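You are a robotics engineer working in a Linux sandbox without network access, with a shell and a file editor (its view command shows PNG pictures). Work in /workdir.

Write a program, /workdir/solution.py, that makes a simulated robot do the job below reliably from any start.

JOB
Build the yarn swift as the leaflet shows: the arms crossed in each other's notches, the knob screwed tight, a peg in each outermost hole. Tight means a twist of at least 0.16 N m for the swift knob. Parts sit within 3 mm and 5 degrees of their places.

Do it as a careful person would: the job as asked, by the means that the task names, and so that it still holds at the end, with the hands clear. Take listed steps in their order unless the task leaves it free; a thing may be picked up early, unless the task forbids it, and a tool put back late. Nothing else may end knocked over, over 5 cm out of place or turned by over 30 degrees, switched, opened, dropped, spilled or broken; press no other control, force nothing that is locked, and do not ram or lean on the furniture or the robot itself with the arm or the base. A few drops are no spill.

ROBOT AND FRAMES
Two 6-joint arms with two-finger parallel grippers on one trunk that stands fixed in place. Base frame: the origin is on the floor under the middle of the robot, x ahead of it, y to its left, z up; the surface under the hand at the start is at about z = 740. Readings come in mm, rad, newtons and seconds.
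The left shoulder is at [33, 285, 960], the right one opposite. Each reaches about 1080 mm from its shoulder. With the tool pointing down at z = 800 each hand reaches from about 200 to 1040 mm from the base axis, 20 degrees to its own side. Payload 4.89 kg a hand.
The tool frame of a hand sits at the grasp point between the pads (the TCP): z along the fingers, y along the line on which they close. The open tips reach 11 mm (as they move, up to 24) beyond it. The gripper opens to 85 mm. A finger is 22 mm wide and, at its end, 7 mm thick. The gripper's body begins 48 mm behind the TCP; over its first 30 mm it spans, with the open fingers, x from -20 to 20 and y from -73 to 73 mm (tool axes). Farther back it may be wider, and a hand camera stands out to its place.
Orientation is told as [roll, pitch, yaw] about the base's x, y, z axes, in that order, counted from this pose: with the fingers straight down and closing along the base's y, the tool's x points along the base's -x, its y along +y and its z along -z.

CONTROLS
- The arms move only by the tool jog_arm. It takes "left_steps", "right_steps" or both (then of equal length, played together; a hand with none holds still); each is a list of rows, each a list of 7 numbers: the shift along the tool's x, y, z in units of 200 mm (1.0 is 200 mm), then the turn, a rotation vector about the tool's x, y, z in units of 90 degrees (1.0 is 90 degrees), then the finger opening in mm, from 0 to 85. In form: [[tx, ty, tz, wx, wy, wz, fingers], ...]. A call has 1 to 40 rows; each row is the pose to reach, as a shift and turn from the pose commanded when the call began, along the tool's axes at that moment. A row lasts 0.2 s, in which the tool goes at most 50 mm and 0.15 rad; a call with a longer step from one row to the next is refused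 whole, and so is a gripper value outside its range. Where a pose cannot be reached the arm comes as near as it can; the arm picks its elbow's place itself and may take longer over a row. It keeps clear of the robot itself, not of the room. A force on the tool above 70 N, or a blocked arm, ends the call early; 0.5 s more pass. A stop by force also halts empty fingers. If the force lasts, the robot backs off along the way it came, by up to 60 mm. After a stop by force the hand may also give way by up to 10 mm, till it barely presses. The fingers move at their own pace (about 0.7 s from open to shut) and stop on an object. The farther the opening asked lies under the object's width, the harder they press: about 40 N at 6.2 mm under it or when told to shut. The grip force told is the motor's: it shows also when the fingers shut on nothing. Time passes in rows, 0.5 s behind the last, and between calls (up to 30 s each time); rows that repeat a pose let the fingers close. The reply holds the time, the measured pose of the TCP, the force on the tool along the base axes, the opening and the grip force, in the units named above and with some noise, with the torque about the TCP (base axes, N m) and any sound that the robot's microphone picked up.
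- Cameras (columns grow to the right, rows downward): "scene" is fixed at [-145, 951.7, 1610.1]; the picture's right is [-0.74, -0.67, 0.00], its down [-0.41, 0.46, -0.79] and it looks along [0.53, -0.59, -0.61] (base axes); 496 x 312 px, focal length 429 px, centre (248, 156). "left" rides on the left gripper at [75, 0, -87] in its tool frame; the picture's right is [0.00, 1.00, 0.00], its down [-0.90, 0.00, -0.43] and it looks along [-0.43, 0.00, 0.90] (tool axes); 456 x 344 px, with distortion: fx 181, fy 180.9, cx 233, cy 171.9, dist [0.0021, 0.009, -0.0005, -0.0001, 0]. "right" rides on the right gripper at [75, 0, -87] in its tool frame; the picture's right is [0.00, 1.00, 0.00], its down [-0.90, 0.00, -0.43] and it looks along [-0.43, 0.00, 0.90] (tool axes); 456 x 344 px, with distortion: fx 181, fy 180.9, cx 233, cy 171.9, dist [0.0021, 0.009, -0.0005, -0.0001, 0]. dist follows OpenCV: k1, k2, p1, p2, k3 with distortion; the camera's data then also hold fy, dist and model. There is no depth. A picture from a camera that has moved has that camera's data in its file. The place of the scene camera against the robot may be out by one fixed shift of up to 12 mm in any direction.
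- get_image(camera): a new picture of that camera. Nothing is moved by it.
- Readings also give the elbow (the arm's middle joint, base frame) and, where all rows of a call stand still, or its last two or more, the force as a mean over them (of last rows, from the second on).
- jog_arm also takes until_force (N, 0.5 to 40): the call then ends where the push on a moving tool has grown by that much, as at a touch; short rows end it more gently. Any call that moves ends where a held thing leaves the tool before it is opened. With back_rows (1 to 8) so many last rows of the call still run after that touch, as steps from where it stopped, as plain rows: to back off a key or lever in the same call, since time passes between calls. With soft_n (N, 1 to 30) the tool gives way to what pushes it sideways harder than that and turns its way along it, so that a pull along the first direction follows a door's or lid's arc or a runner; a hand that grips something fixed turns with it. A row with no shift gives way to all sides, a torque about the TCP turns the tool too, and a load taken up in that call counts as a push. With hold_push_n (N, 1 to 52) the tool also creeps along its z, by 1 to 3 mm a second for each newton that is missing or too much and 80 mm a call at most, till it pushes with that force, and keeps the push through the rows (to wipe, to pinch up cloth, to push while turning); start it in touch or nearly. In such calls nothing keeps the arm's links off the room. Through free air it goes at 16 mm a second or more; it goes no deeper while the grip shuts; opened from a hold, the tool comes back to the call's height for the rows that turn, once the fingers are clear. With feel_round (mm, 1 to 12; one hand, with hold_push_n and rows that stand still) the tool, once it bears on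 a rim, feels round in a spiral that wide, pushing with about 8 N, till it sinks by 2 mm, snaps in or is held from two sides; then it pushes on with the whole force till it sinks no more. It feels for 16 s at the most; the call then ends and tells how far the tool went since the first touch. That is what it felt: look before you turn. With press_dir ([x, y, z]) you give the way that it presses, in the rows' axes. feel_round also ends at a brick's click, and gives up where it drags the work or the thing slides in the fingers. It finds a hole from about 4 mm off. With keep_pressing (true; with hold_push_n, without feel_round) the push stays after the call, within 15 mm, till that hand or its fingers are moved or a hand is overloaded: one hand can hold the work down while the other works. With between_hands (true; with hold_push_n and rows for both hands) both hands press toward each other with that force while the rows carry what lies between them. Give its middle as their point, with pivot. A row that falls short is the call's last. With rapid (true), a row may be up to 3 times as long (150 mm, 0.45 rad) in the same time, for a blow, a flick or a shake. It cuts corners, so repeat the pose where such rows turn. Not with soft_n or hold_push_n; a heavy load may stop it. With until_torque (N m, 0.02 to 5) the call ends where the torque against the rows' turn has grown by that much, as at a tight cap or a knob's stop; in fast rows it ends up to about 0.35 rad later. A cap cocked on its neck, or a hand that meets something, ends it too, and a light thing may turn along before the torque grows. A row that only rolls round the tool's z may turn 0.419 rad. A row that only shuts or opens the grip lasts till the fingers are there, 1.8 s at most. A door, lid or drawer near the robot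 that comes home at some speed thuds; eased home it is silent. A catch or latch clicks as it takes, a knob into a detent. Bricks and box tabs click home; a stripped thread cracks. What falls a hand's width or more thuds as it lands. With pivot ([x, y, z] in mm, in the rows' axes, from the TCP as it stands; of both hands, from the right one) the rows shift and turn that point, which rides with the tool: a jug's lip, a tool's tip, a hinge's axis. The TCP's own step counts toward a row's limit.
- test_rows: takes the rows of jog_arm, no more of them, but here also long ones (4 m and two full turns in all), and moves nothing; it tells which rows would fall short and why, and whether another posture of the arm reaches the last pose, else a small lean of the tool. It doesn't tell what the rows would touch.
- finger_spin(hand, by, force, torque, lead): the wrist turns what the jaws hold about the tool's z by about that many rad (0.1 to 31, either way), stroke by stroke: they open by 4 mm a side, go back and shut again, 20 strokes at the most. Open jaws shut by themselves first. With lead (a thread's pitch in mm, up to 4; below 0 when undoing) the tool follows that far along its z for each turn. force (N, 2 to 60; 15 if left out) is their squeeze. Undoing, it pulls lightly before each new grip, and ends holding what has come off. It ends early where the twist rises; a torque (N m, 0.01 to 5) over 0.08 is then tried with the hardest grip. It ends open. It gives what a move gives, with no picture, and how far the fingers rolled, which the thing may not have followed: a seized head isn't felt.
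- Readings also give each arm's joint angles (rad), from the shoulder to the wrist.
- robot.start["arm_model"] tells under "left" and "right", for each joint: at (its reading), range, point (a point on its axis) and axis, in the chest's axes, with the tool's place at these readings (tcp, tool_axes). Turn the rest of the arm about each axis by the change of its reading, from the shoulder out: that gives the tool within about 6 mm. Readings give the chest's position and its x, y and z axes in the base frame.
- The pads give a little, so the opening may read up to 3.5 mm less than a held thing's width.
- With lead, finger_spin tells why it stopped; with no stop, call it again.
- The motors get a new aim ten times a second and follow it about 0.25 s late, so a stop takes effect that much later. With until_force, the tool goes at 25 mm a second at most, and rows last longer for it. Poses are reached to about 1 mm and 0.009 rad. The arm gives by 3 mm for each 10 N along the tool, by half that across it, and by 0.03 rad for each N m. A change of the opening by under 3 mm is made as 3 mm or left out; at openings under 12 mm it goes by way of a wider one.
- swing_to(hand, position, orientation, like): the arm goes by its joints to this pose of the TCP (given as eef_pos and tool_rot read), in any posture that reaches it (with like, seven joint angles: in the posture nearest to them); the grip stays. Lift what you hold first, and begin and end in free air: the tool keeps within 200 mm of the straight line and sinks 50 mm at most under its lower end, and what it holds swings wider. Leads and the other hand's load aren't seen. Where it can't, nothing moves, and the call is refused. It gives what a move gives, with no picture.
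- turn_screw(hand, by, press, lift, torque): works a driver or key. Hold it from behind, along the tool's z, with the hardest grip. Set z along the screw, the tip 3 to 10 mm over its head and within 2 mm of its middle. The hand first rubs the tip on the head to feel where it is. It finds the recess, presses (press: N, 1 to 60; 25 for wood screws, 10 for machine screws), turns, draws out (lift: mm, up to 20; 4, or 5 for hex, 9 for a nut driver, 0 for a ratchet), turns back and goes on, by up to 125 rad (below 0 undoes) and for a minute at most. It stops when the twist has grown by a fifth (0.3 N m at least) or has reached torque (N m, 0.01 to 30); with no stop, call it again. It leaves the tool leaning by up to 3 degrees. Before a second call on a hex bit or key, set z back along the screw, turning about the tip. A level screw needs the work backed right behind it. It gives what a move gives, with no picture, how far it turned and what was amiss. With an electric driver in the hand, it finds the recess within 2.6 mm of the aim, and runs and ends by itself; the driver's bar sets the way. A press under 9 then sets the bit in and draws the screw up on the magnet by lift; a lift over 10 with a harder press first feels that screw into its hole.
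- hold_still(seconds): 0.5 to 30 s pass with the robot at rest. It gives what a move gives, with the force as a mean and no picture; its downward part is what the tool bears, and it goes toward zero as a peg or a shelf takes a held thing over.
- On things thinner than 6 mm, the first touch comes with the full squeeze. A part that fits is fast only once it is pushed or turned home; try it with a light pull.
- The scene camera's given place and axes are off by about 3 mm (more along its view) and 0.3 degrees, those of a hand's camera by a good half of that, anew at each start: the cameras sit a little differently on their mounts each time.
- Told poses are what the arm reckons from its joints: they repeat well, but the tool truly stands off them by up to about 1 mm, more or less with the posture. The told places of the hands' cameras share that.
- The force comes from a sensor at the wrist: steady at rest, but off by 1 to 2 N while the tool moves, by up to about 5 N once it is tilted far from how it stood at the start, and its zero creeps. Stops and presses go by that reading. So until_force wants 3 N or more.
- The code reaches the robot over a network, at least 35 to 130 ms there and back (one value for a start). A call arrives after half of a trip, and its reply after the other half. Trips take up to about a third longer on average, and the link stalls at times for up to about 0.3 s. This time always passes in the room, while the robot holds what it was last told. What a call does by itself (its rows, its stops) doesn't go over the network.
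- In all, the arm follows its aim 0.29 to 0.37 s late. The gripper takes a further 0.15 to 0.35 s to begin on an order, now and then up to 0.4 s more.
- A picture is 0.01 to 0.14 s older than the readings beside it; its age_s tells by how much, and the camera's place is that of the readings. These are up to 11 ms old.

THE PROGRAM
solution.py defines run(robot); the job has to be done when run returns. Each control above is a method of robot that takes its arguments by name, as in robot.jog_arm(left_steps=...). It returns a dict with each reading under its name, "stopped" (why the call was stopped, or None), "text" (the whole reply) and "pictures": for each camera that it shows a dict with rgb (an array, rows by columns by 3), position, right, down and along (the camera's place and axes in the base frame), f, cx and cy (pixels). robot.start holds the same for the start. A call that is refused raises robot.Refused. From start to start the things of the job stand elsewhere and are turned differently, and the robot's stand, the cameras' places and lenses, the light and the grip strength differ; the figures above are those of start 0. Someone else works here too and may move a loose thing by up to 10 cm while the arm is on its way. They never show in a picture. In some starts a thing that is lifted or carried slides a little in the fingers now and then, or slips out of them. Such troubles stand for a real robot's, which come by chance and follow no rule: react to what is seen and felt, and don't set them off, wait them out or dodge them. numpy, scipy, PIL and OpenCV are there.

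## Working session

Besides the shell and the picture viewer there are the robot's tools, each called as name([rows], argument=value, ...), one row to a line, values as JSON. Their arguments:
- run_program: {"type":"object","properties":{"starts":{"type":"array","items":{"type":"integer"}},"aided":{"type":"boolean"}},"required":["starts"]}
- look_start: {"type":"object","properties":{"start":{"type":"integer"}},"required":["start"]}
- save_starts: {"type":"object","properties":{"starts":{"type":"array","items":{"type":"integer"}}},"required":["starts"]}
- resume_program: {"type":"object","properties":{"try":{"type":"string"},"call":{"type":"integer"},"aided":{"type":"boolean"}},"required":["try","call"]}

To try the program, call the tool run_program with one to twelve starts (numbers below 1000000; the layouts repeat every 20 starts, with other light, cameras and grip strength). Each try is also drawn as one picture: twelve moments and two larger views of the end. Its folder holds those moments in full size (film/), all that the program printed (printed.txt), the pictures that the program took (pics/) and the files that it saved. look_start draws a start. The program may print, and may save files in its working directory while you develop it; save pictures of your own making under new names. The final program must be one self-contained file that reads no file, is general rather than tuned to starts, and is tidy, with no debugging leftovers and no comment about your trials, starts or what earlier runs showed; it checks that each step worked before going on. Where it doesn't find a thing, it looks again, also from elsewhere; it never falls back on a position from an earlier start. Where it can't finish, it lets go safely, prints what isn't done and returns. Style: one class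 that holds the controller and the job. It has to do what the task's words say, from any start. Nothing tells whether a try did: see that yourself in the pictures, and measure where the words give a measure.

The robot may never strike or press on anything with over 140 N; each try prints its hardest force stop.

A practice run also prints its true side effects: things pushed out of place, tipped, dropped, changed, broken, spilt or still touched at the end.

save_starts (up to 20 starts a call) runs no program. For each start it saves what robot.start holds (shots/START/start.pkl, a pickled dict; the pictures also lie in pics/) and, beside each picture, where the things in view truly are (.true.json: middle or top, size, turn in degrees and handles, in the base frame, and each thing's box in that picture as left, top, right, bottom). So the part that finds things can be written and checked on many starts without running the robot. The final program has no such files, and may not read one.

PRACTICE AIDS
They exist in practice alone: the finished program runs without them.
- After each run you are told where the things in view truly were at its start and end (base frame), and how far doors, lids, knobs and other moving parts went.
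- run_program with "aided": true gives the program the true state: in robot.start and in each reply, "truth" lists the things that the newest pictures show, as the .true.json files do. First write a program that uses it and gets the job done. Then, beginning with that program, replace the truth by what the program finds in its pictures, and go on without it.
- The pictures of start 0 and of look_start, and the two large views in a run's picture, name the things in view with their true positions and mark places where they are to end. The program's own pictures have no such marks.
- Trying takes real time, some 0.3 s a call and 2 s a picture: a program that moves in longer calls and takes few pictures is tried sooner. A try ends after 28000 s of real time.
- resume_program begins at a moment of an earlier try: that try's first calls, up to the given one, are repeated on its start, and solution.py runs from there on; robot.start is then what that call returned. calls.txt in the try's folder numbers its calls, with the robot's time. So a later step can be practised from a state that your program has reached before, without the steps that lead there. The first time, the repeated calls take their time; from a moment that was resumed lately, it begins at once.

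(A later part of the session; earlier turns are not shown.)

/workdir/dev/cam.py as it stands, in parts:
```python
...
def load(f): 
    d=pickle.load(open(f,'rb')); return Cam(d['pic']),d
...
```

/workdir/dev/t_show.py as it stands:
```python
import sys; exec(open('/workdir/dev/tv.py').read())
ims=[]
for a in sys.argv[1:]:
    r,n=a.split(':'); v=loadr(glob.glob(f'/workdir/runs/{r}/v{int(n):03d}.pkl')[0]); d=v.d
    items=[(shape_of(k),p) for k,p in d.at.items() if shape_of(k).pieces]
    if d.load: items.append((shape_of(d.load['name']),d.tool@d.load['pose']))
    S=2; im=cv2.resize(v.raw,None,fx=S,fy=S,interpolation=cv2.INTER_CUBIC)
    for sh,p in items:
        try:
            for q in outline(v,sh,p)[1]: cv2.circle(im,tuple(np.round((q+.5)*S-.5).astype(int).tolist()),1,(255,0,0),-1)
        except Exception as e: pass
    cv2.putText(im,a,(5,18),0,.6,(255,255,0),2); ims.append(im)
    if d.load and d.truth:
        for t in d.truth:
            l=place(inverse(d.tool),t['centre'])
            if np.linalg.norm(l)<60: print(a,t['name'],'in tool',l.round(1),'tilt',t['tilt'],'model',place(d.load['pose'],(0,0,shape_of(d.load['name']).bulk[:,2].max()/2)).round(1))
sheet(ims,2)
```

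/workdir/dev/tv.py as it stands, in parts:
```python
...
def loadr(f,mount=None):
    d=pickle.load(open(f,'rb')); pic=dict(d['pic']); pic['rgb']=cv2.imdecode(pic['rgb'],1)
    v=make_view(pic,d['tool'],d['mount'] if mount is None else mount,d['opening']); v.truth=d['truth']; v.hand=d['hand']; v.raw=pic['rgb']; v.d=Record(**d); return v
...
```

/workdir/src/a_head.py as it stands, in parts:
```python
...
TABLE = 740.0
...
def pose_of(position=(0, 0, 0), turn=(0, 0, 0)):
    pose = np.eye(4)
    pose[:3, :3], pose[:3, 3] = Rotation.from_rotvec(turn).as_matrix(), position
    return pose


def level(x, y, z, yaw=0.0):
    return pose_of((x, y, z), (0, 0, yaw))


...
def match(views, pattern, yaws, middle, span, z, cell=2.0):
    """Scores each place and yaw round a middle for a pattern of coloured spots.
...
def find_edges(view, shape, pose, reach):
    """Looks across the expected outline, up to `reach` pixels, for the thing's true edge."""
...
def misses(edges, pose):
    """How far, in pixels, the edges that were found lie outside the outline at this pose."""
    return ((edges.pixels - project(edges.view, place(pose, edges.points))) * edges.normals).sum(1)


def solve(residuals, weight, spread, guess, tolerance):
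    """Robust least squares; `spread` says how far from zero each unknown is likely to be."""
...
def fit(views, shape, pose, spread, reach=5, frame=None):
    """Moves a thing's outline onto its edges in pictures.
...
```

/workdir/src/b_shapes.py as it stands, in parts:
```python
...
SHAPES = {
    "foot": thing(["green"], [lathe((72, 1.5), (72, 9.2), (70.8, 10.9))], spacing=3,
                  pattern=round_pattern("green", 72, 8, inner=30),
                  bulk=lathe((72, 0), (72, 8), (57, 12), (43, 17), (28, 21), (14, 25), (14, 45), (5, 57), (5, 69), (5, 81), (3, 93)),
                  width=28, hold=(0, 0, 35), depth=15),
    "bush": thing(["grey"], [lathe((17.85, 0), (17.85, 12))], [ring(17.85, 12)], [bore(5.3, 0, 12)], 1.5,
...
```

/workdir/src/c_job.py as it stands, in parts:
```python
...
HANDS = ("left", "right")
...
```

run_program(starts=[100,101,102,103,104,105,106,107,108,109,110,111], aided=true)

```text
start 100: the program ran to its end; ended at 550 s after 361 calls; force stops 0; side effects: none; picture: runs/024_start100/film.png
truly, at the start (base frame, mm): 
truly, at the end (base frame, mm): swift foot middle [468.0, 182.0, 786.0], turned 150.0 degrees; swift arm middle [469.0, 182.0, 806.0], turned 9.0 degrees; swift arm middle [468.0, 182.0, 806.0], turned -82.0 degrees; brass washer middle [468.0, 182.0, 817.0], turned -114.0 degrees; yarn peg middle [492.0, 25.0, 851.0], turned -99.0 degrees; yarn peg middle [627.0, 206.0, 851.0], turned -119.0 degrees; yarn peg middle [311.0, 158.0, 851.0], turned -82.0 degrees; yarn peg middle [445.0, 340.0, 851.0], turned -127.0 degrees; swift knob middle [468.0, 182.0, 835.0], turned -5.0 degrees
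 END t 549.8 12

start 101: the program ran to its end; ended at 540 s after 340 calls; force stops 0; side effects: none; picture: runs/024_start101/film.png
truly, at the start (base frame, mm): swift foot middle [564.0, 131.0, 786.0], turned -5.0 degrees; bearing bush middle [437.0, 61.0, 746.0], turned 120.0 degrees; swift arm middle [534.0, 371.0, 749.0], turned 3.0 degrees; swift arm middle [604.0, 472.0, 749.0], turned 2.0 degrees; brass washer middle [474.0, -194.0, 758.0], turned -89.0 degrees; yarn peg middle [608.0, -30.0, 799.0], turned -103.0 degrees; yarn peg middle [597.0, -74.0, 799.0], turned -103.0 degrees; yarn peg middle [587.0, -118.0, 799.0], turned -103.0 degrees; yarn peg middle [577.0, -162.0, 799.0], turned -103.0 degrees; swift knob middle [470.0, -395.0, 754.0], turned 39.0 degrees; fittings board middle [474.0, -194.0, 748.0], turned -89.0 degrees; yarn peg block middle [592.0, -96.0, 751.0], turned -103.0 degrees; leaflet middle [858.0, 175.0, 873.0], turned -81.0 degrees
truly, at the end (base frame, mm): swift foot middle [554.0, 91.0, 786.0], turned 6.0 degrees; swift arm middle [554.0, 91.0, 806.0], turned 77.0 degrees; swift arm middle [553.0, 91.0, 806.0], turned -13.0 degrees; brass washer middle [553.0, 91.0, 817.0], turned -93.0 degrees; yarn peg middle [518.0, -65.0, 851.0], turned -118.0 degrees; yarn peg middle [709.0, 55.0, 851.0], turned -118.0 degrees; yarn peg middle [397.0, 127.0, 851.0], turned -103.0 degrees; yarn peg middle [590.0, 247.0, 851.0], turned -163.0 degrees; swift knob middle [554.0, 91.0, 835.0], turned 40.0 degrees
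 END t 539.9 12

start 102: the program ran to its end; ended at 611 s after 371 calls; force stops 0; side effects: none; picture: runs/024_start102/film.png
truly, at the start (base frame, mm): 
truly, at the end (base frame, mm): swift foot middle [655.0, -29.0, 786.0], turned 87.0 degrees; bearing bush middle [655.0, -29.0, 791.0], turned 22.0 degrees; swift arm middle [655.0, -29.0, 806.0], turned -108.0 degrees; swift arm middle [655.0, -29.0, 806.0], turned -20.0 degrees; brass washer middle [655.0, -29.0, 817.0], turned -90.0 degrees; yarn peg middle [604.0, -181.0, 851.0], turned -122.0 degrees; yarn peg middle [504.0, 26.0, 851.0], turned -125.0 degrees; yarn peg middle [706.0, 124.0, 851.0], turned -152.0 degrees
lower the lower is not in the fingers END t 610.6 12

start 103: the program ran to its end; ended at 543 s after 347 calls; force stops 0; side effects: none; picture: runs/024_start103/film.png
truly, at the start (base frame, mm): swift foot middle [620.0, 185.0, 786.0], turned 114.0 degrees; bearing bush middle [763.0, -267.0, 746.0], turned 144.0 degrees; swift arm middle [665.0, 380.0, 749.0], turned -3.0 degrees; swift arm middle [588.0, 502.0, 749.0], turned 3.0 degrees; brass washer middle [552.0, -82.0, 758.0], turned -88.0 degrees; yarn peg middle [667.0, -39.0, 799.0], turned -98.0 degrees; yarn peg middle [661.0, -84.0, 799.0], turned -98.0 degrees; yarn peg middle [655.0, -128.0, 799.0], turned -98.0 degrees; yarn peg middle [649.0, -173.0, 799.0], turned -98.0 degrees; swift knob middle [479.0, -86.0, 754.0], turned 176.0 degrees; yarn peg block middle [658.0, -106.0, 751.0], turned -98.0 degrees; fittings board middle [552.0, -82.0, 748.0], turned -88.0 degrees
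truly, at the end (base frame, mm): swift foot middle [500.0, 145.0, 786.0], turned 142.0 degrees; swift arm middle [501.0, 145.0, 806.0], turned 13.0 degrees; swift arm middle [501.0, 145.0, 806.0], turned -75.0 degrees; brass washer middle [500.0, 145.0, 817.0], turned -52.0 degrees; yarn peg middle [541.0, -10.0, 851.0], turned -98.0 degrees; yarn peg middle [656.0, 182.0, 851.0], turned -115.0 degrees; yarn peg middle [345.0, 108.0, 851.0], turned -67.0 degrees; yarn peg middle [461.0, 300.0, 851.0], turned -153.0 degrees; swift knob middle [500.0, 145.0, 835.0], turned 179.0 degrees
 END t 543.1 12

start 104: the program ran to its end; ended at 592 s after 390 calls; force stops 0; side effects: none; picture: runs/024_start104/film.png
truly, at the start (base frame, mm): swift foot middle [645.0, 231.0, 786.0], turned 169.0 degrees; bearing bush middle [750.0, 13.0, 746.0], turned -160.0 degrees; swift arm middle [448.0, 131.0, 749.0], turned 87.0 degrees; swift arm middle [668.0, 381.0, 749.0], turned -7.0 degrees; brass washer middle [507.0, -173.0, 758.0], turned -94.0 degrees; yarn peg middle [764.0, -132.0, 799.0], turned -90.0 degrees; yarn peg middle [763.0, -177.0, 799.0], turned -90.0 degrees; yarn peg middle [763.0, -222.0, 799.0], turned -90.0 degrees; yarn peg middle [763.0, -267.0, 799.0], turned -90.0 degrees; swift knob middle [636.0, -148.0, 754.0], turned 127.0 degrees; fittings board middle [507.0, -173.0, 748.0], turned -94.0 degrees; yarn peg block middle [763.0, -200.0, 751.0], turned -90.0 degrees
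truly, at the end (base frame, mm): swift foot middle [588.0, 51.0, 786.0], turned -178.0 degrees; swift arm middle [589.0, 51.0, 806.0], turned 74.0 degrees; swift arm middle [588.0, 50.0, 806.0], turned -16.0 degrees; brass washer middle [588.0, 51.0, 817.0], turned -97.0 degrees; yarn peg middle [742.0, 6.0, 851.0], turned -90.0 degrees; yarn peg middle [545.0, -103.0, 851.0], turned 164.0 degrees; yarn peg middle [633.0, 204.0, 851.0], turned -166.0 degrees; yarn peg middle [435.0, 95.0, 851.0], turned -91.0 degrees; swift knob middle [588.0, 51.0, 835.0], turned 131.0 degrees
 END t 592.1 12

start 105: the program ran to its end; ended at 536 s after 340 calls; force stops 0; side effects: none; picture: runs/024_start105/film.png
truly, at the start (base frame, mm): swift foot middle [578.0, 30.0, 786.0], turned -164.0 degrees; bearing bush middle [520.0, -204.0, 754.0], turned -54.0 degrees; swift arm middle [675.0, 221.0, 749.0], turned -175.0 degrees; swift arm middle [672.0, 313.0, 749.0], turned 8.0 degrees; brass washer middle [501.0, -303.0, 758.0], turned -88.0 degrees; yarn peg middle [741.0, -180.0, 799.0], turned -93.0 degrees; yarn peg middle [739.0, -225.0, 799.0], turned -93.0 degrees; yarn peg middle [736.0, -270.0, 799.0], turned -93.0 degrees; yarn peg middle [734.0, -315.0, 799.0], turned -93.0 degrees; swift knob middle [489.0, -123.0, 754.0], turned 84.0 degrees; yarn peg block middle [738.0, -247.0, 751.0], turned -93.0 degrees; fittings board middle [501.0, -303.0, 748.0], turned -88.0 degrees
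truly, at the end (base frame, mm): swift foot middle [578.0, 30.0, 786.0], turned -164.0 degrees; swift arm middle [578.0, 29.0, 806.0], turned -145.0 degrees; swift arm middle [578.0, 29.0, 806.0], turned -55.0 degrees; brass washer middle [579.0, 30.0, 817.0], turned -88.0 degrees; yarn peg middle [670.0, -102.0, 850.0], turned -93.0 degrees; yarn peg middle [448.0, -64.0, 851.0], turned -63.0 degrees; yarn peg middle [708.0, 122.0, 851.0], turned -93.0 degrees; yarn peg middle [486.0, 159.0, 852.0], turned -154.0 degrees; swift knob middle [578.0, 30.0, 835.0], turned 120.0 degrees
 END t 536.0 12

start 106: the program ran to its end; ended at 522 s after 328 calls; force stops 0; side effects: none; picture: runs/024_start106/film.png
truly, at the start (base frame, mm): 
truly, at the end (base frame, mm): swift foot middle [452.0, 68.0, 786.0], turned 116.0 degrees; swift arm middle [453.0, 68.0, 806.0], turned 84.0 degrees; swift arm middle [453.0, 68.0, 806.0], turned -5.0 degrees; brass washer middle [453.0, 68.0, 817.0], turned -68.0 degrees; yarn peg middle [437.0, -91.0, 851.0], turned -91.0 degrees; yarn peg middle [612.0, 53.0, 851.0], turned -20.0 degrees; yarn peg middle [294.0, 84.0, 851.0], turned -80.0 degrees; yarn peg middle [469.0, 228.0, 851.0], turned -170.0 degrees; swift knob middle [452.0, 68.0, 835.0], turned 175.0 degrees
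 END t 522.4 12

start 107: the program ran to its end; ended at 547 s after 342 calls; force stops 0; side effects: none; picture: runs/024_start107/film.png
truly, at the start (base frame, mm): 
truly, at the end (base frame, mm): swift foot middle [599.0, 45.0, 786.0], turned 81.0 degrees; swift arm middle [600.0, 45.0, 806.0], turned 74.0 degrees; swift arm middle [600.0, 45.0, 806.0], turned -15.0 degrees; brass washer middle [600.0, 45.0, 817.0], turned -56.0 degrees; yarn peg middle [557.0, -109.0, 851.0], turned -104.0 degrees; yarn peg middle [754.0, 2.0, 851.0], turned -120.0 degrees; yarn peg middle [445.0, 87.0, 851.0], turned -104.0 degrees; yarn peg middle [643.0, 199.0, 851.0], turned -164.0 degrees; swift knob middle [599.0, 45.0, 835.0], turned 88.0 degrees
 END t 546.8 12

start 108: the program ran to its end; ended at 516 s after 334 calls; force stops 0; side effects: none; picture: runs/024_start108/film.png
truly, at the start (base frame, mm): swift foot middle [448.0, 167.0, 786.0], turned 143.0 degrees; bearing bush middle [486.0, -137.0, 746.0], turned 99.0 degrees; swift arm middle [480.0, -40.0, 749.0], turned 7.0 degrees; swift arm middle [473.0, 382.0, 749.0], turned 1.0 degrees; brass washer middle [438.0, -298.0, 758.0], turned -89.0 degrees; yarn peg middle [570.0, -142.0, 799.0], turned -96.0 degrees; yarn peg middle [566.0, -186.0, 799.0], turned -96.0 degrees; yarn peg middle [562.0, -231.0, 799.0], turned -96.0 degrees; yarn peg middle [557.0, -276.0, 799.0], turned -96.0 degrees; swift knob middle [354.0, -183.0, 754.0], turned -59.0 degrees; yarn peg block middle [564.0, -209.0, 751.0], turned -96.0 degrees; fittings board middle [438.0, -298.0, 748.0], turned -89.0 degrees; leaflet middle [804.0, 103.0, 873.0], turned -85.0 degrees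; cotton reel middle [896.0, -450.0, 768.0], turned -90.0 degrees
truly, at the end (base frame, mm): swift foot middle [448.0, 167.0, 786.0], turned 143.0 degrees; swift arm middle [448.0, 167.0, 806.0], turned 30.0 degrees; swift arm middle [448.0, 167.0, 806.0], turned -60.0 degrees; brass washer middle [448.0, 167.0, 817.0], turned -88.0 degrees; yarn peg middle [526.0, 28.0, 851.0], turned -96.0 degrees; yarn peg middle [310.0, 87.0, 851.0], turned -66.0 degrees; yarn peg middle [587.0, 246.0, 851.0], turned -96.0 degrees; yarn peg middle [369.0, 306.0, 851.0], turned -157.0 degrees; swift knob middle [448.0, 167.0, 835.0], turned -56.0 degrees; fittings board middle [438.0, -298.0, 748.0], turned -89.0 degrees
 END t 515.8 12

start 109: the program ran to its end; ended at 585 s after 401 calls; force stops 0; side effects: none; picture: runs/024_start109/film.png
truly, at the start (base frame, mm): swift foot middle [654.0, 8.0, 786.0], turned -178.0 degrees; bearing bush middle [521.0, 69.0, 746.0], turned 97.0 degrees; swift arm middle [526.0, 185.0, 749.0], turned 172.0 degrees; swift arm middle [670.0, 291.0, 749.0], turned 3.0 degrees; brass washer middle [417.0, -341.0, 758.0], turned -108.0 degrees; yarn peg middle [620.0, -216.0, 799.0], turned -114.0 degrees; yarn peg middle [602.0, -257.0, 799.0], turned -114.0 degrees; yarn peg middle [583.0, -298.0, 799.0], turned -114.0 degrees; yarn peg middle [565.0, -339.0, 799.0], turned -114.0 degrees; swift knob middle [540.0, -130.0, 754.0], turned -112.0 degrees; yarn peg block middle [593.0, -277.0, 751.0], turned -114.0 degrees; leaflet middle [885.0, -25.0, 873.0], turned -100.0 degrees; fittings board middle [417.0, -341.0, 748.0], turned -108.0 degrees; cotton reel middle [896.0, -570.0, 768.0], turned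 -90.0 degrees
truly, at the end (base frame, mm): swift foot middle [613.0, -9.0, 786.0], turned -175.0 degrees; swift arm middle [613.0, -9.0, 806.0], turned -165.0 degrees; swift arm middle [613.0, -9.0, 806.0], turned -75.0 degrees; brass washer middle [613.0, -9.0, 817.0], turned -124.0 degrees; yarn peg middle [654.0, -163.0, 851.0], turned -144.0 degrees; yarn peg middle [459.0, -50.0, 851.0], turned -68.0 degrees; yarn peg middle [767.0, 33.0, 851.0], turned -113.0 degrees; yarn peg middle [573.0, 146.0, 851.0], turned -144.0 degrees; swift knob middle [613.0, -9.0, 835.0], turned -94.0 degrees; fittings board middle [417.0, -341.0, 748.0], turned -108.0 degrees
 END t 584.6 12

start 110: the program ran to its end; ended at 553 s after 395 calls; force stops 0; side effects: none; picture: runs/024_start110/film.png
truly, at the start (base frame, mm): swift foot middle [747.0, 137.0, 786.0], turned -88.0 degrees; bearing bush middle [478.0, 104.0, 746.0], turned -58.0 degrees; swift arm middle [618.0, 373.0, 749.0], turned 4.0 degrees; swift arm middle [608.0, 510.0, 749.0], turned -20.0 degrees; brass washer middle [495.0, -163.0, 758.0], turned -103.0 degrees; yarn peg middle [720.0, -17.0, 799.0], turned -119.0 degrees; yarn peg middle [698.0, -56.0, 799.0], turned -119.0 degrees; yarn peg middle [675.0, -95.0, 799.0], turned -119.0 degrees; yarn peg middle [653.0, -134.0, 799.0], turned -119.0 degrees; swift knob middle [638.0, -306.0, 754.0], turned -2.0 degrees; fittings board middle [495.0, -163.0, 748.0], turned -103.0 degrees; yarn peg block middle [687.0, -76.0, 751.0], turned -119.0 degrees; leaflet middle [949.0, 222.0, 873.0], turned -93.0 degrees
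truly, at the end (base frame, mm): swift foot middle [591.0, 73.0, 786.0], turned -106.0 degrees; swift arm middle [591.0, 72.0, 806.0], turned 84.0 degrees; swift arm middle [591.0, 73.0, 806.0], turned -7.0 degrees; brass washer middle [591.0, 72.0, 817.0], turned -105.0 degrees; yarn peg middle [574.0, -86.0, 851.0], turned 165.0 degrees; yarn peg middle [749.0, 54.0, 851.0], turned -119.0 degrees; yarn peg middle [432.0, 90.0, 851.0], turned -105.0 degrees; yarn peg middle [608.0, 231.0, 851.0], turned -165.0 degrees; swift knob middle [591.0, 73.0, 835.0], turned 0.0 degrees
 END t 552.7 12

start 111: the program ran to its end; ended at 582 s after 382 calls; force stops 0; side effects: none; picture: runs/024_start111/film.png
truly, at the start (base frame, mm): swift foot middle [638.0, 60.0, 786.0], turned 160.0 degrees; bearing bush middle [662.0, -104.0, 746.0], turned 173.0 degrees; swift arm middle [583.0, 212.0, 749.0], turned -172.0 degrees; swift arm middle [725.0, 323.0, 749.0], turned 5.0 degrees; brass washer middle [492.0, -247.0, 758.0], turned -117.0 degrees; yarn peg middle [712.0, -245.0, 799.0], turned -95.0 degrees; yarn peg middle [708.0, -290.0, 799.0], turned -95.0 degrees; yarn peg middle [704.0, -335.0, 799.0], turned -95.0 degrees; yarn peg middle [701.0, -380.0, 799.0], turned -95.0 degrees; swift knob middle [621.0, -410.0, 754.0], turned 70.0 degrees; fittings board middle [492.0, -247.0, 748.0], turned -117.0 degrees; yarn peg block middle [706.0, -313.0, 751.0], turned -95.0 degrees
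truly, at the end (base frame, mm): swift foot middle [609.0, 50.0, 786.0], turned -142.0 degrees; swift arm middle [610.0, 50.0, 806.0], turned 174.0 degrees; swift arm middle [609.0, 51.0, 806.0], turned 84.0 degrees; brass washer middle [609.0, 50.0, 817.0], turned -53.0 degrees; yarn peg middle [593.0, -108.0, 851.0], turned -95.0 degrees; yarn peg middle [769.0, 34.0, 851.0], turned -145.0 degrees; yarn peg middle [451.0, 67.0, 851.0], turned -91.0 degrees; yarn peg middle [625.0, 210.0, 851.0], turned -170.0 degrees; swift knob middle [609.0, 50.0, 835.0], turned 73.0 degrees
washer the washer is not in the fingers END t 581.6 12
```

```bash
cd /workdir; grep -h shares runs/024_*/log.txt | sed 's/v[0-9]*[lr]c[0-9]* //g' | cut -c1-200; grep -h 'spin' runs/024_*/log.txt | grep -v '\] *$' | cut -c1-200; grep -h -E 'draw out|turn cross|!!' runs/024_*/log.txt | sed 's/v[0-9]*[lr]c[0-9]* //g' | cut -c1-120 | sort | uniq -c | sort -rn | head -50
```

```text
shares [1. 1.] shares [1. 1.] shares [1. 1. 1.] shares [1. 1. 1.] pegs counted 4
shares [1. 1. 1.] shares [1.   1.   0.99] shares [1.   1.   0.99] shares [1. 1.] pegs counted 4
shares [0.82 0.96 0.99] shares [1. 1. 1.] shares [1. 1.] shares [0.56 0.91 0.99] pegs counted 4
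shares [1.  0.9 1. ] shares [1.   1.   0.58] shares [1. 1. 1.] shares [1. 1. 1.] pegs counted 4
shares [1.   1.   0.96] shares [1. 1. 1.] shares [1. 1.] shares [1. 1. 1.] pegs counted 4
shares [0.97 1.  ] shares [1. 1. 1.] shares [0.89 1.   0.95] shares [1. 1. 1.] pegs counted 4
shares [1. 1. 1.] shares [1. 1.] shares [1. 1. 1.] shares [0.85 1.   1.  ] pegs counted 4
shares [1. 1. 1.] shares [1.   1.   0.96] shares [1. 1. 1.] shares [1. 1.] pegs counted 4
shares [0.99 1.  ] shares [1. 1.] shares [1. 1. 1.] shares [1. 1. 1.] pegs counted 4
shares [1. 1. 1.] shares [1. 1. 1.] shares [0.99 1.   0.72] shares [1. 1. 1.] pegs counted 4
shares [1. 1. 1.] shares [1. 1.] shares [1.   1.   0.99] shares [0.97 1.  ] pegs counted 4
shares [1. 1. 1.] shares [1. 1.] shares [1. 1. 1.] shares [0.86 1.   1.  ] pegs counted 4
spin 37.0 [468.4, 181.9, 855.8] [0.002, 0.005, 1.112] the twist at the wrist rose to the torque asked for
spin 36.9 [553.7, 90.9, 856.2] [0.002, 0.007, 0.073] the twist at the wrist rose to the torque asked for
spin 37.0 [654.5, -29.3, 856.3] [-0.002, 0.0, 0.099] the twist at the wrist rose to the torque asked for
spin 36.9 [500.8, 144.6, 856.8] [-0.002, -0.002, 0.085] the twist at the wrist rose to the torque asked for
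spin 37.0 [588.1, 51.7, 856.7] [-0.002, 0.002, 0.112] the twist at the wrist rose to the torque asked for
spin 37.0 [577.7, 29.5, 856.3] [-0.002, 0.009, 0.082] the twist at the wrist rose to the torque asked for
spin 36.9 [452.4, 68.1, 856.9] [-0.007, -0.004, 0.04] the twist at the wrist rose to the torque asked for
spin 37.0 [599.6, 45.1, 856.2] [-0.005, 0.002, 0.058] the twist at the wrist rose to the torque asked for
spin 37.1 [448.5, 166.8, 857.0] [-0.005, -0.005, 0.991] the twist at the wrist rose to the torque asked for
spin 37.3 [613.4, -8.9, 857.1] [0.006, 0.002, -0.169] the twist at the wrist rose to the torque asked for
spin 36.9 [590.9, 72.6, 856.3] [0.0, 0.004, 0.04] the twist at the wrist rose to the torque asked for
spin 37.0 [609.4, 50.0, 856.4] [0.002, 0.003, 0.054] the twist at the wrist rose to the torque asked for
     48 turn cross 0.0 -857 -857
     24 draw out [0. 0. 0.]
      1   !! 268 finger_spin t 465.3 ['stopped: the twist at the wrist rose to the torque asked for']
      1   !! 268 finger_spin t 437.6 ['stopped: the twist at the wrist rose to the torque asked for']
      1   !! 266 finger_spin t 465.7 ['stopped: the twist at the wrist rose to the torque asked for']
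      1   !! 247 finger_spin t 449.2 ['stopped: the twist at the wrist rose to the torque asked for']
      1   !! 245 finger_spin t 480.1 ['stopped: the twist at the wrist rose to the torque asked for']
      1   !! 218 finger_spin t 417.3 ['stopped: the twist at the wrist rose to the torque asked for']
      1   !! 214 finger_spin t 419.9 ['stopped: the twist at the wrist rose to the torque asked for']
      1   !! 213 finger_spin t 415.5 ['stopped: the twist at the wrist rose to the torque asked for']
      1   !! 212 finger_spin t 417.0 ['stopped: the twist at the wrist rose to the torque asked for']
      1   !! 189 finger_spin t 398.3 ['stopped: the twist at the wrist rose to the torque asked for']
      1   !! 189 finger_spin t 390.0 ['stopped: the twist at the wrist rose to the torque asked for']
      1   !! 187 finger_spin t 383.0 ['stopped: the twist at the wrist rose to the torque asked for']
      1   !! 169 jog_arm t 187.8 ['heard: thud', 'stopped in row 6 (right hand): the held thing left the tool; the commanded pos
      1   !! 116 jog_arm t 138.5 ['stopped in row 4 (left hand): the held thing left the tool; the commanded pose is now the mea
```

```bash
cd /workdir; cat > dev/t_marg.py <<'EOF'
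import sys,glob,re,collections,numpy as np
Q=collections.defaultdict(list)
for pat in sys.argv[1:]:
  for f in sorted(glob.glob(f'/workdir/runs/{pat}*/log.txt')):
    run=f.split('/')[-2]; step=''
    for l in open(f):
        l=re.sub(r'v\d+[lr]c\d+ ','',l).strip()
        if l.startswith('--'): step=l.split()[1]
        m=re.match(r'(\w+)( \d)? (measured|seen|sits|identified) .* ([\d.]+)$',l)
        if m: Q[m.group(1)+' '+m.group(3)].append((float(m.group(4)),run))
        m=re.match(r'(\w+)( \d)? in hand \[.*?\] ([\d.]+) .* ([\d.]+)$',l)
        if m: Q[m.group(1)+' in hand'].append((max(float(m.group(3)),float(m.group(4))),run))
        m=re.match(r'in hole .* ([\d.]+)$',l)
        if m: Q['in hole'].append((float(m.group(1)),run))
        m=re.match(r'short (\S+)',l)
        if m: Q['short '+step].append((-float(m.group(1)),run))
for k in sorted(Q):
    v=sorted(Q[k]); print(k.ljust(18),len(v),'med',np.median([a for a,_ in v]),[(a,r[-3:]) for a,r in v[:6]])
EOF
python3 dev/t_marg.py 024
```

```text
block measured     96 med 0.99 [(0.84, '105'), (0.85, '106'), (0.87, '108'), (0.88, '107'), (0.89, '102'), (0.89, '106')]
bush in hand       12 med 0.855 [(0.79, '107'), (0.8, '108'), (0.8, '109'), (0.81, '106'), (0.83, '101'), (0.84, '104')]
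bush measured      24 med 0.845 [(0.75, '111'), (0.76, '102'), (0.76, '109'), (0.76, '110'), (0.77, '104'), (0.78, '100')]
bush sits          12 med 0.765 [(0.71, '102'), (0.72, '108'), (0.73, '105'), (0.73, '111'), (0.74, '110'), (0.76, '106')]
foot identified    5 med 1.0 [(0.99, '110'), (1.0, '100'), (1.0, '104'), (1.0, '109'), (1.0, '110')]
foot measured      97 med 1.0 [(0.04, '110'), (0.05, '100'), (0.05, '104'), (0.06, '109'), (0.69, '110'), (0.71, '110')]
foot seen          252 med 1.0 [(0.85, '109'), (0.85, '109'), (0.86, '107'), (0.93, '107'), (0.93, '109'), (0.93, '110')]
in hole            48 med 0.995 [(0.93, '109'), (0.96, '108'), (0.97, '102'), (0.97, '102'), (0.97, '104'), (0.97, '105')]
knob in hand       12 med 1.0 [(0.95, '102'), (0.99, '105'), (0.99, '111'), (1.0, '100'), (1.0, '101'), (1.0, '103')]
knob measured      24 med 1.0 [(0.98, '102'), (0.99, '104'), (1.0, '100'), (1.0, '100'), (1.0, '101'), (1.0, '101')]
knob sits          24 med 0.875 [(0.77, '102'), (0.82, '101'), (0.82, '103'), (0.83, '106'), (0.83, '109'), (0.85, '104')]
lower identified   1 med 0.83 [(0.83, '102')]
lower in hand      12 med 0.94 [(0.87, '111'), (0.88, '103'), (0.9, '100'), (0.92, '102'), (0.93, '108'), (0.93, '109')]
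lower measured     26 med 0.98 [(0.95, '102'), (0.95, '102'), (0.96, '107'), (0.96, '108'), (0.96, '110'), (0.96, '111')]
lower seen         72 med 0.99 [(0.92, '109'), (0.93, '101'), (0.93, '105'), (0.93, '108'), (0.94, '102'), (0.94, '103')]
lower sits         12 med 0.92 [(0.91, '109'), (0.91, '111'), (0.92, '101'), (0.92, '103'), (0.92, '105'), (0.92, '108')]
peg in hand        48 med 0.97 [(0.82, '101'), (0.9, '104'), (0.91, '108'), (0.93, '104'), (0.93, '110'), (0.94, '102')]
peg sits           48 med 0.98 [(0.78, '101'), (0.87, '110'), (0.88, '110'), (0.92, '109'), (0.92, '111'), (0.93, '107')]
short bush         12 med -0.30000000000000004 [(-0.8, '104'), (-0.6, '101'), (-0.6, '107'), (-0.4, '100'), (-0.4, '105'), (-0.4, '109')]
short knob         12 med 0.1 [(-0.5, '103'), (-0.3, '104'), (-0.1, '105'), (0.0, '109'), (0.1, '106'), (0.1, '110')]
short lower        12 med 0.05 [(-0.7, '100'), (-0.4, '107'), (-0.1, '101'), (-0.1, '104'), (-0.1, '109'), (0.0, '102')]
short peg          48 med 1.0 [(0.3, '100'), (0.4, '100'), (0.6, '103'), (0.6, '105'), (0.6, '111'), (0.7, '103')]
short upper        12 med -0.05 [(-0.4, '109'), (-0.3, '108'), (-0.2, '100'), (-0.2, '101'), (-0.2, '103'), (-0.1, '110')]
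short washer       12 med 0.0 [(-1.0, '104'), (-0.7, '103'), (-0.3, '101'), (-0.2, '109'), (-0.1, '111'), (-0.0, '105')]
upper in hand      12 med 0.945 [(0.9, '104'), (0.9, '107'), (0.91, '101'), (0.93, '102'), (0.93, '110'), (0.94, '108')]
upper measured     24 med 0.97 [(0.95, '102'), (0.95, '104'), (0.96, '103'), (0.96, '105'), (0.96, '106'), (0.96, '107')]
upper seen         73 med 0.98 [(0.89, '102'), (0.91, '108'), (0.92, '102'), (0.92, '105'), (0.92, '108'), (0.93, '108')]
upper sits         12 med 0.84 [(0.81, '108'), (0.82, '107'), (0.83, '104'), (0.83, '110'), (0.84, '101'), (0.84, '105')]
washer identified  1 med 0.94 [(0.94, '111')]
washer in hand     12 med 0.7 [(0.58, '106'), (0.62, '107'), (0.65, '101'), (0.65, '109'), (0.69, '100'), (0.69, '110')]
washer measured    26 med 0.915 [(0.75, '106'), (0.75, '111'), (0.77, '107'), (0.77, '108'), (0.78, '110'), (0.79, '100')]
washer sits        12 med 0.725 [(0.68, '107'), (0.69, '102'), (0.69, '110'), (0.7, '105'), (0.72, '100'), (0.72, '111')]
```

```bash
cd /workdir; head -14 runs/024_start110/log.txt | cut -c1-200; grep _DROP runs/021_start60/solution.py | head -1; python3 dev/t_show.py 024_start110:5 024_start110:13 024_start110:14 024_start110:15
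```

```text
-- foot t 0.0 call 0
v1rc4 v2lc6 v3rc8 v4lc10 v5lc16 foot measured [743.5 136.5 740. ] 1.0
v6lc19 foot measured [743.5 134.3 740. ] 0.04
v7lc23 v8lc27 foot searched near [728. 209. 740.] 0.95
v9lc31 v10lc35 v11lc39 foot identified [726.9 211.3 740. ] [ 0. -0.  1.] 1.0
v12lc43 foot measured [728.2 214.8 740. ] 0.71
v13lc47 foot measured [726.9 213.  740. ] 0.99
v14lc51 v15lc55 v16lc59 plan [730. 212.] [590.  72.] 85.0 70.8
v17lc65 foot measured [729.4 212.7 740. ] 0.69
v18lc69 v19lc73 foot searched near [730. 212. 740.] 0.97
v20lc77 v21lc81 v22lc85 foot identified [729.2 211.5 740. ] [-0.  0.  1.] 0.99
v23lc89 foot measured [729.7 212.4 740. ] 0.76
v24lc93 foot measured [729.7 211.7 740. ] 0.97
v25lc107 foot measured [589.9  72.1 740.2] 1.0
_DROP = lambda rng: {n: rng.uniform(0.15, 0.7) for n in ("bush", "washer", "knob", "peg 1")}
```

View /workdir/dev/a.png

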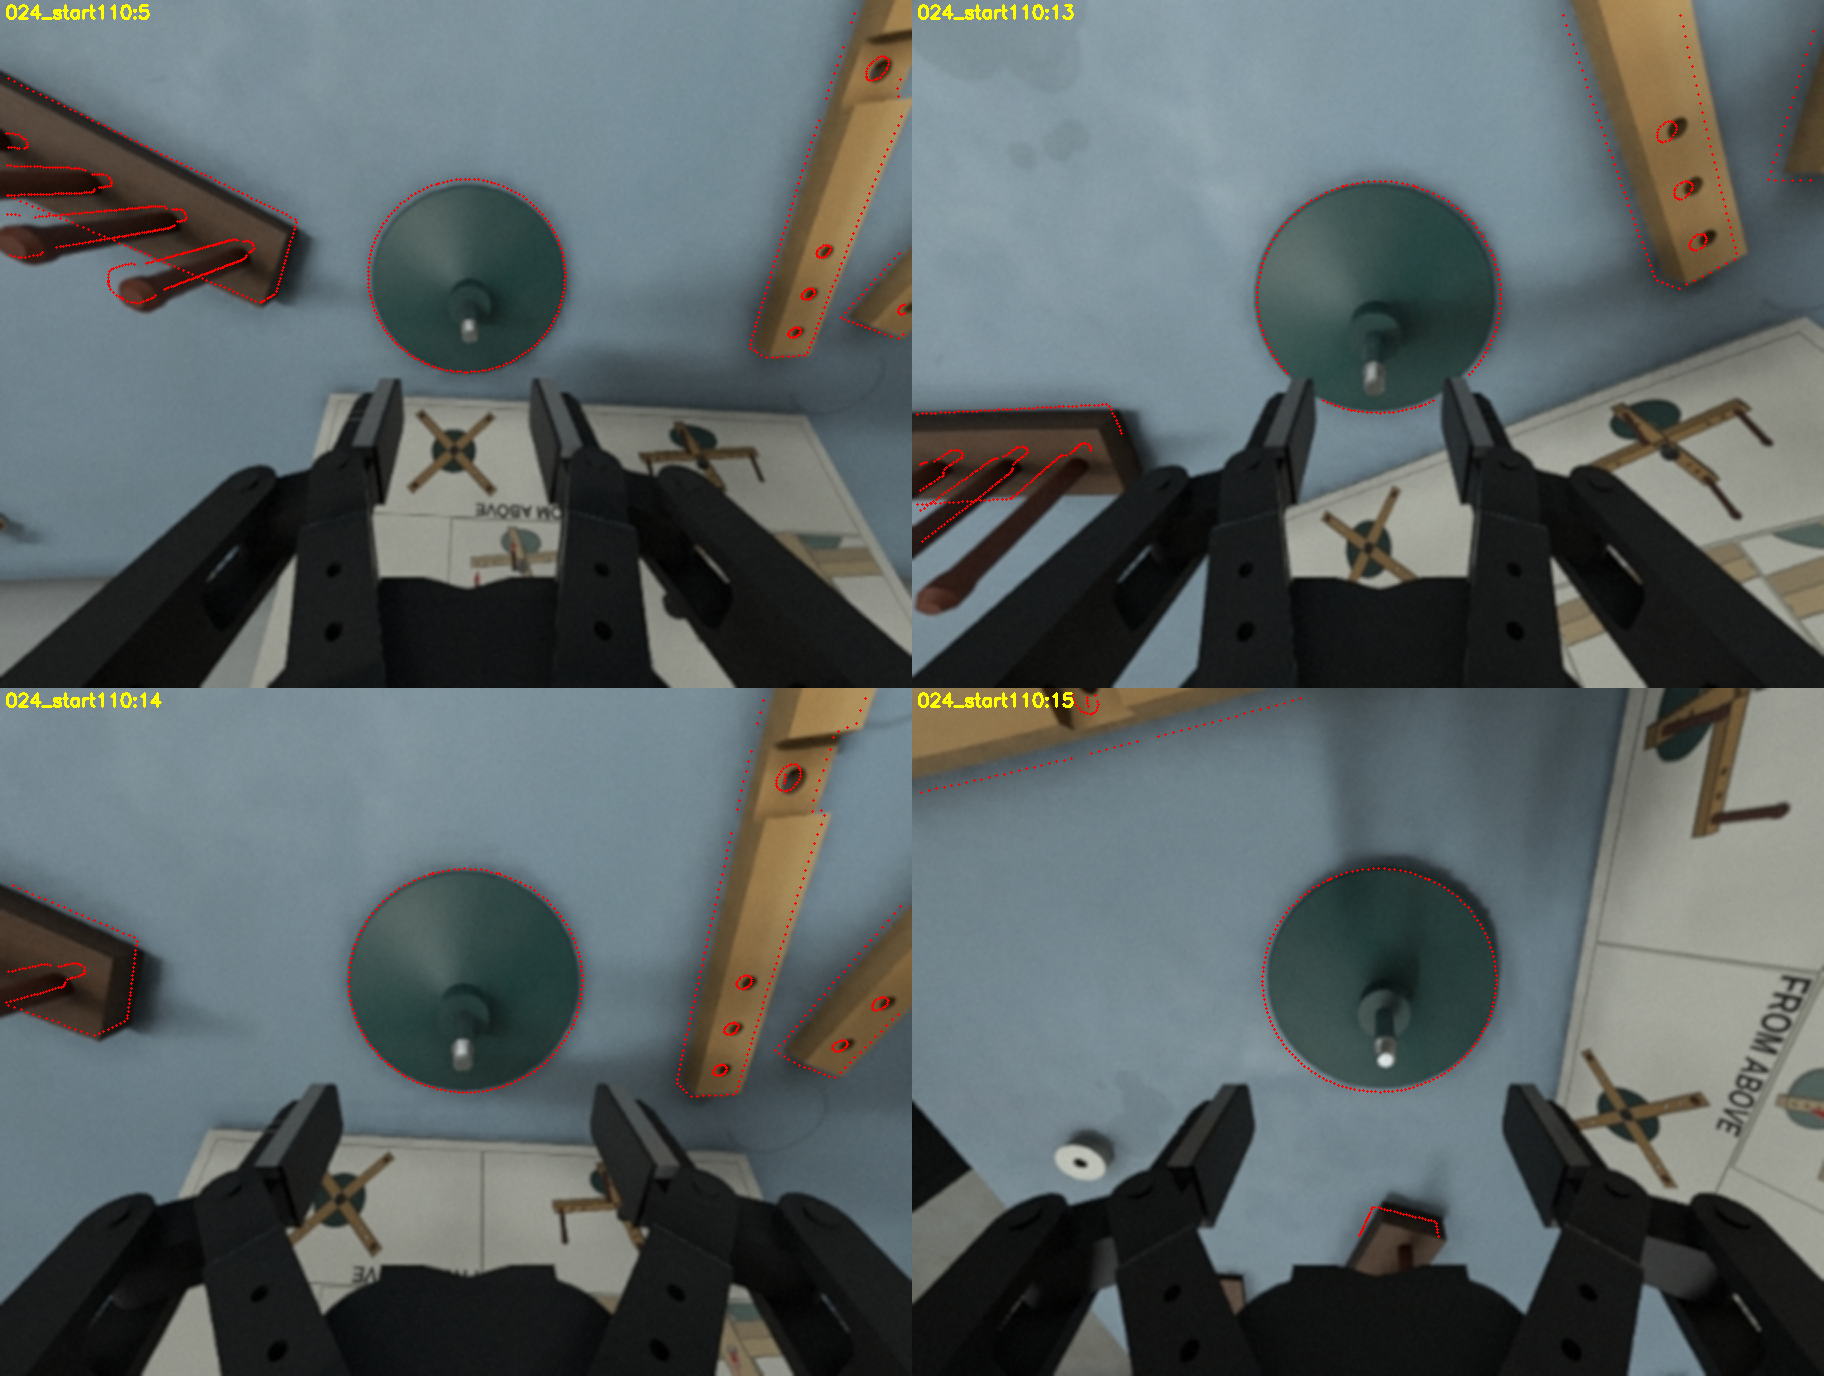

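```bash
cd /workdir; cp dev/a.png dev/b.png; python3 dev/t_show.py 024_start110:12 024_start110:17 024_start110:23 024_start110:24; cp dev/a.png dev/c.png; cp dev/b.png dev/a.png
```

```text
(no output)
```

View /workdir/dev/c.png

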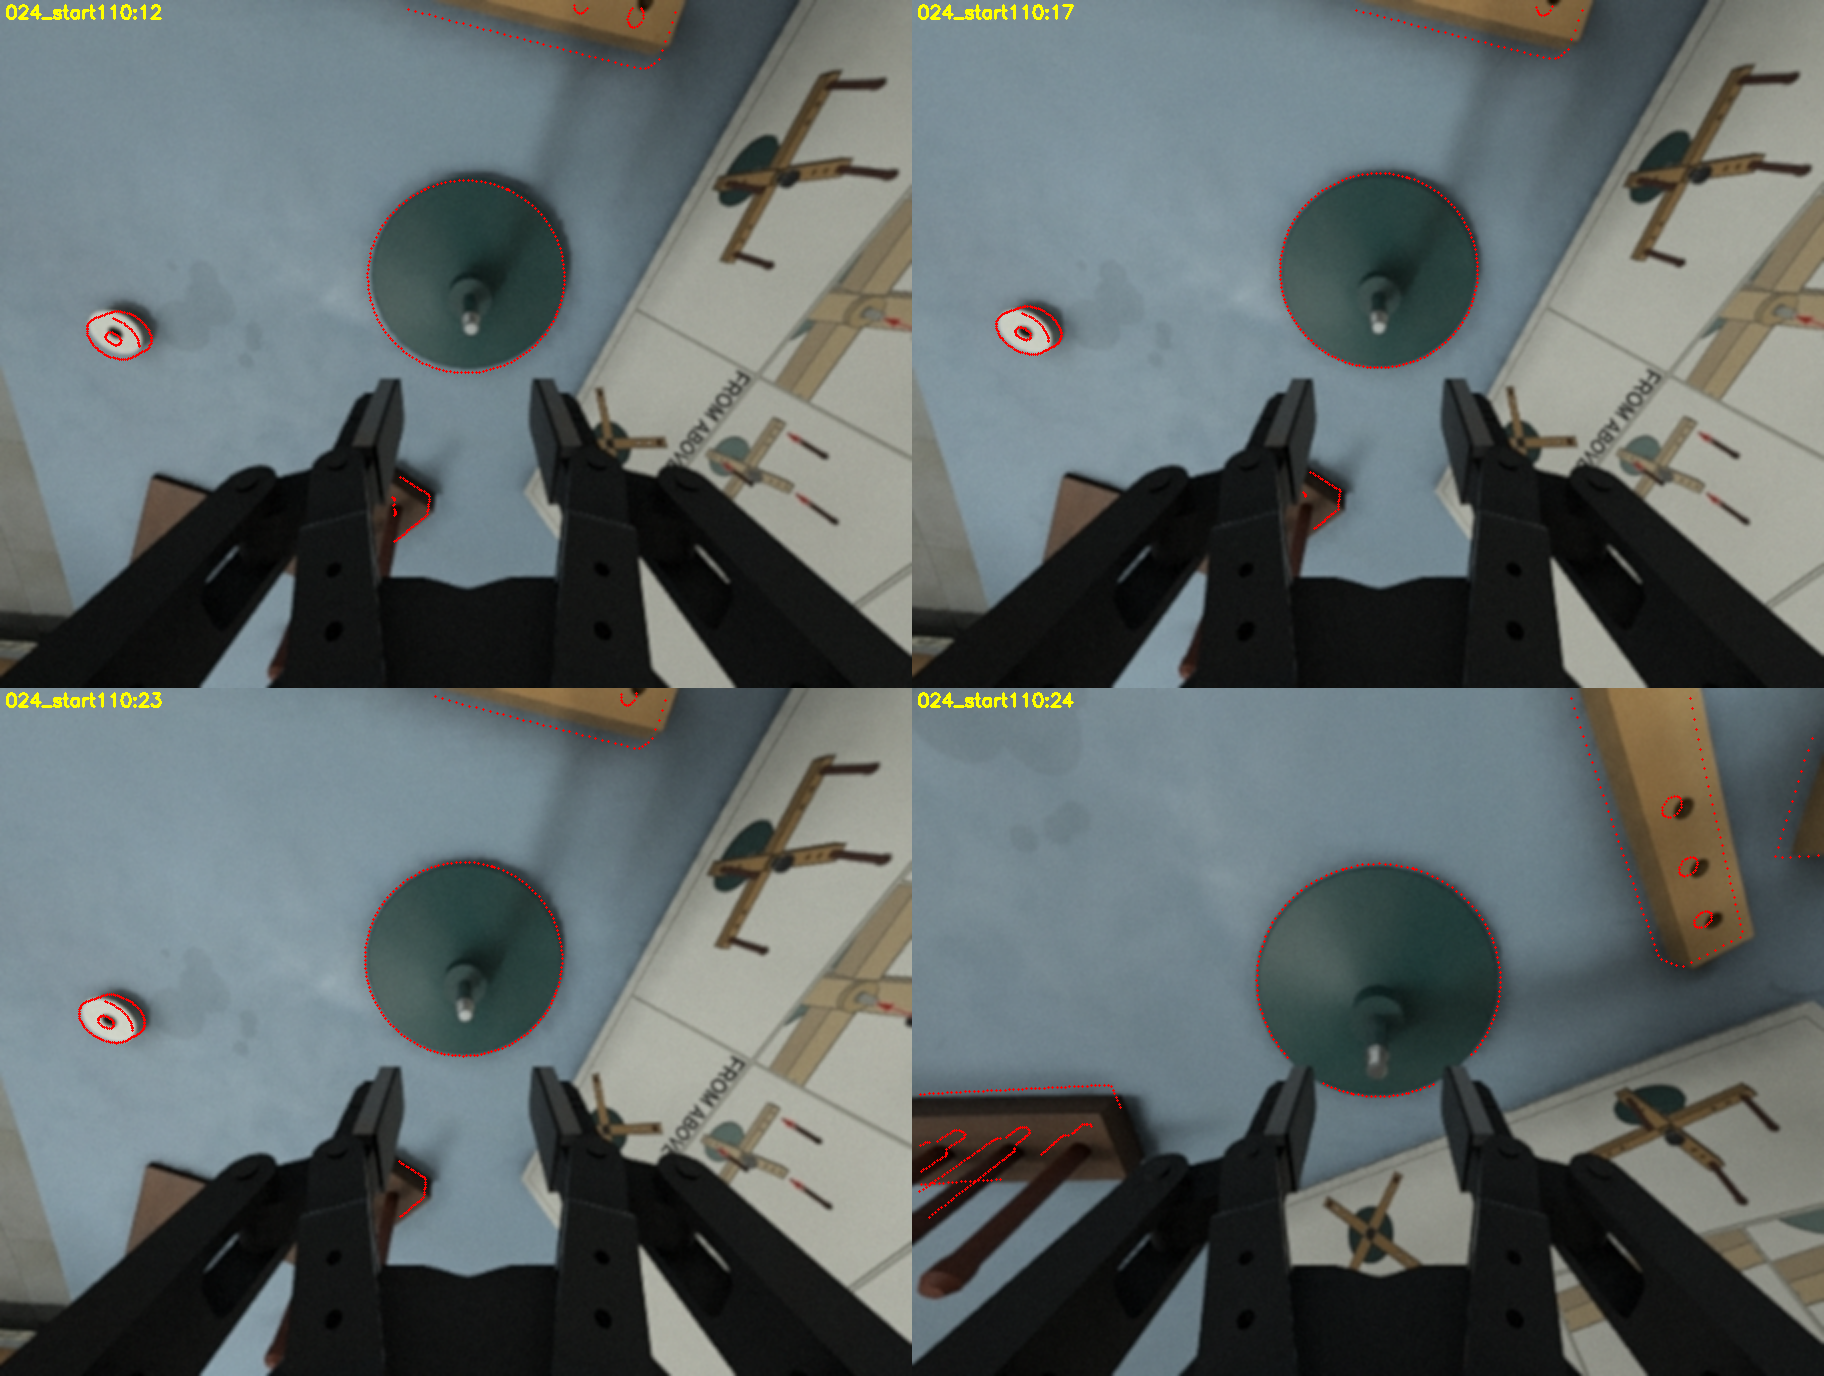

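```bash
cd /workdir; cat > dev/t_cal.py <<'EOF'
import sys; exec(open('/workdir/dev/tv.py').read())
import re
out=[]
for pat in sys.argv[1:]:
  for run in sorted(glob.glob(f'/workdir/runs/{pat}*')):
    ds=[(f,pickle.load(open(f,'rb'))) for f in sorted(glob.glob(run+'/v0[0-4]*.pkl'))]
    for hand in HANDS:
        fs=[f for f,d in ds if d['who'].endswith('calibrate/circle/look') and d['hand']==hand]
        if not fs: continue
        views=[loadr(f) for f in fs]; d=views[-1].d; shape=SHAPES['foot']; x,y,_=d.at['foot'][:3,3]
        edges = [find_edges(view, shape, fit([view], shape, d.at["foot"], (5, 5, 3, 0, 0, 0), 8).pose, 2) for view in views]
        mount=lambda c: d.told@pose_of(c[:3],c[3:6])
        def residuals(change):
            for edge in edges: edge.view.camera = edge.view.tool @ mount(change)
            return np.concatenate([misses(edge, level(x + change[6], y + change[7], TABLE)) - change[8] for edge in edges])
        change, spread = np.zeros(9), np.array([2, 2, 3, 0.004, 0.004, 0.004, 5, 5, 0.2])
        weight = 0.1 * np.concatenate([edge.weight for edge in edges])
        for tolerance in (5, 1.5): change = solve(residuals, weight, spread, change, tolerance)
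        r=np.abs(residuals(change)); out.append((np.percentile(r,85).round(2),np.percentile(r,70).round(2),len(views),run[-12:],hand,change[:3].round(1)))
for o in sorted(out,key=lambda o:-o[0])[:12]: print(*o)
print(len(out), np.bincount([o[2] for o in out]))
EOF
python3 dev/t_cal.py 024 023 022 021 017
```

```text
0 []
```

```bash
cd /workdir; sed -i "s#d\['who'\].endswith('calibrate/circle/look')#'calibrate/circle' in d['who']#" dev/t_cal.py; python3 dev/t_cal.py 024 023 022 021 017
```

```text
0.53 0.32 3 024_start110 left [ 0.2  2.2 -0.5]
0.43 0.29 3 /022_start99 left [-0.4 -1.6  0.2]
0.39 0.27 3 /021_start72 left [-1.3  0.7 -0. ]
0.37 0.26 3 /022_start82 right [ 0.4  0.4 -1.4]
0.35 0.23 3 024_start111 left [1.  1.1 0.3]
0.34 0.19 3 /022_start82 left [ 0.9 -0.5  2.2]
0.34 0.24 3 /022_start99 right [ 1.1  0.1 -0.7]
0.33 0.21 3 024_start110 right [0.8 0.9 0.6]
0.32 0.21 3 /022_start98 left [ 0.4 -1.2  0.2]
0.32 0.23 3 /021_start79 right [-0.  -0.5 -1.2]
0.3 0.2 3 024_start107 left [ 1.7  1.5 -1.2]
0.3 0.19 3 /017_start32 left [ 0.6 -0.1 -1.4]
100 [  0   0   0 100]
```

```bash
cd /workdir; for r in 014 016 017 024; do f=$(ls -d runs/${r}_* | head -1); sed -n 2,5p $f/log.txt | cut -c1-200; done; sed -n 20,40p runs/024_start101/calls.txt | cut -c1-200
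```

```text
v1lc4 v2rc6 v3rc8 v4lc10 v5lc14 foot measured [635.1  61.1 740. ] 1.0
v6lc17 foot measured [637.2  60.4 740. ] 0.02
v7lc20 v8lc23 foot searched [719.  40. 740.] 0.96
v9lc26 v10lc29 v11lc32 foot identified [718.1  41.5 740. ] [ 0. -0.  1.] 0.41 [0.94]
v1lc4 v2rc6 v3rc8 v4lc10 v5lc14 foot measured [539.2 149.6 740. ] 1.0
v6lc17 foot measured [539.3 149.8 740. ] 1.0
v7lc20 v8lc23 v9lc26 plan [541. 149.] [541. 119.] 0.0 34.5
v10lc31 foot measured [540.8 149.3 740. ] 1.0
v1rc4 v2lc6 v3rc8 v4lc10 v5lc16 foot measured [539.7 145.5 740. ] 0.99
v6lc19 foot measured [541.1 145.6 740. ] 0.05
v7lc23 v8lc27 foot searched near [471. 179. 740.] 0.98
v9lc31 v10lc35 v11lc39 foot identified [472.4 181.9 740. ] [-0. -0.  1.] 1.0
20 29.2 s test_rows
21 31.0 s jog_arm
22 31.1 s get_image
23 31.2 s test_rows
24 31.3 s test_rows
25 35.1 s jog_arm
26 35.2 s get_image
27 35.3 s test_rows
28 35.4 s test_rows
29 37.1 s jog_arm
30 37.2 s get_image
31 37.3 s test_rows
32 37.4 s test_rows
33 38.5 s test_rows
34 38.6 s test_rows
35 40.5 s jog_arm
36 40.6 s get_image
37 41.0 s test_rows
38 42.3 s jog_arm
39 42.4 s get_image
40 43.6 s jog_armsed: can't read runs/016_start12/log.txt: No such file or directory
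```

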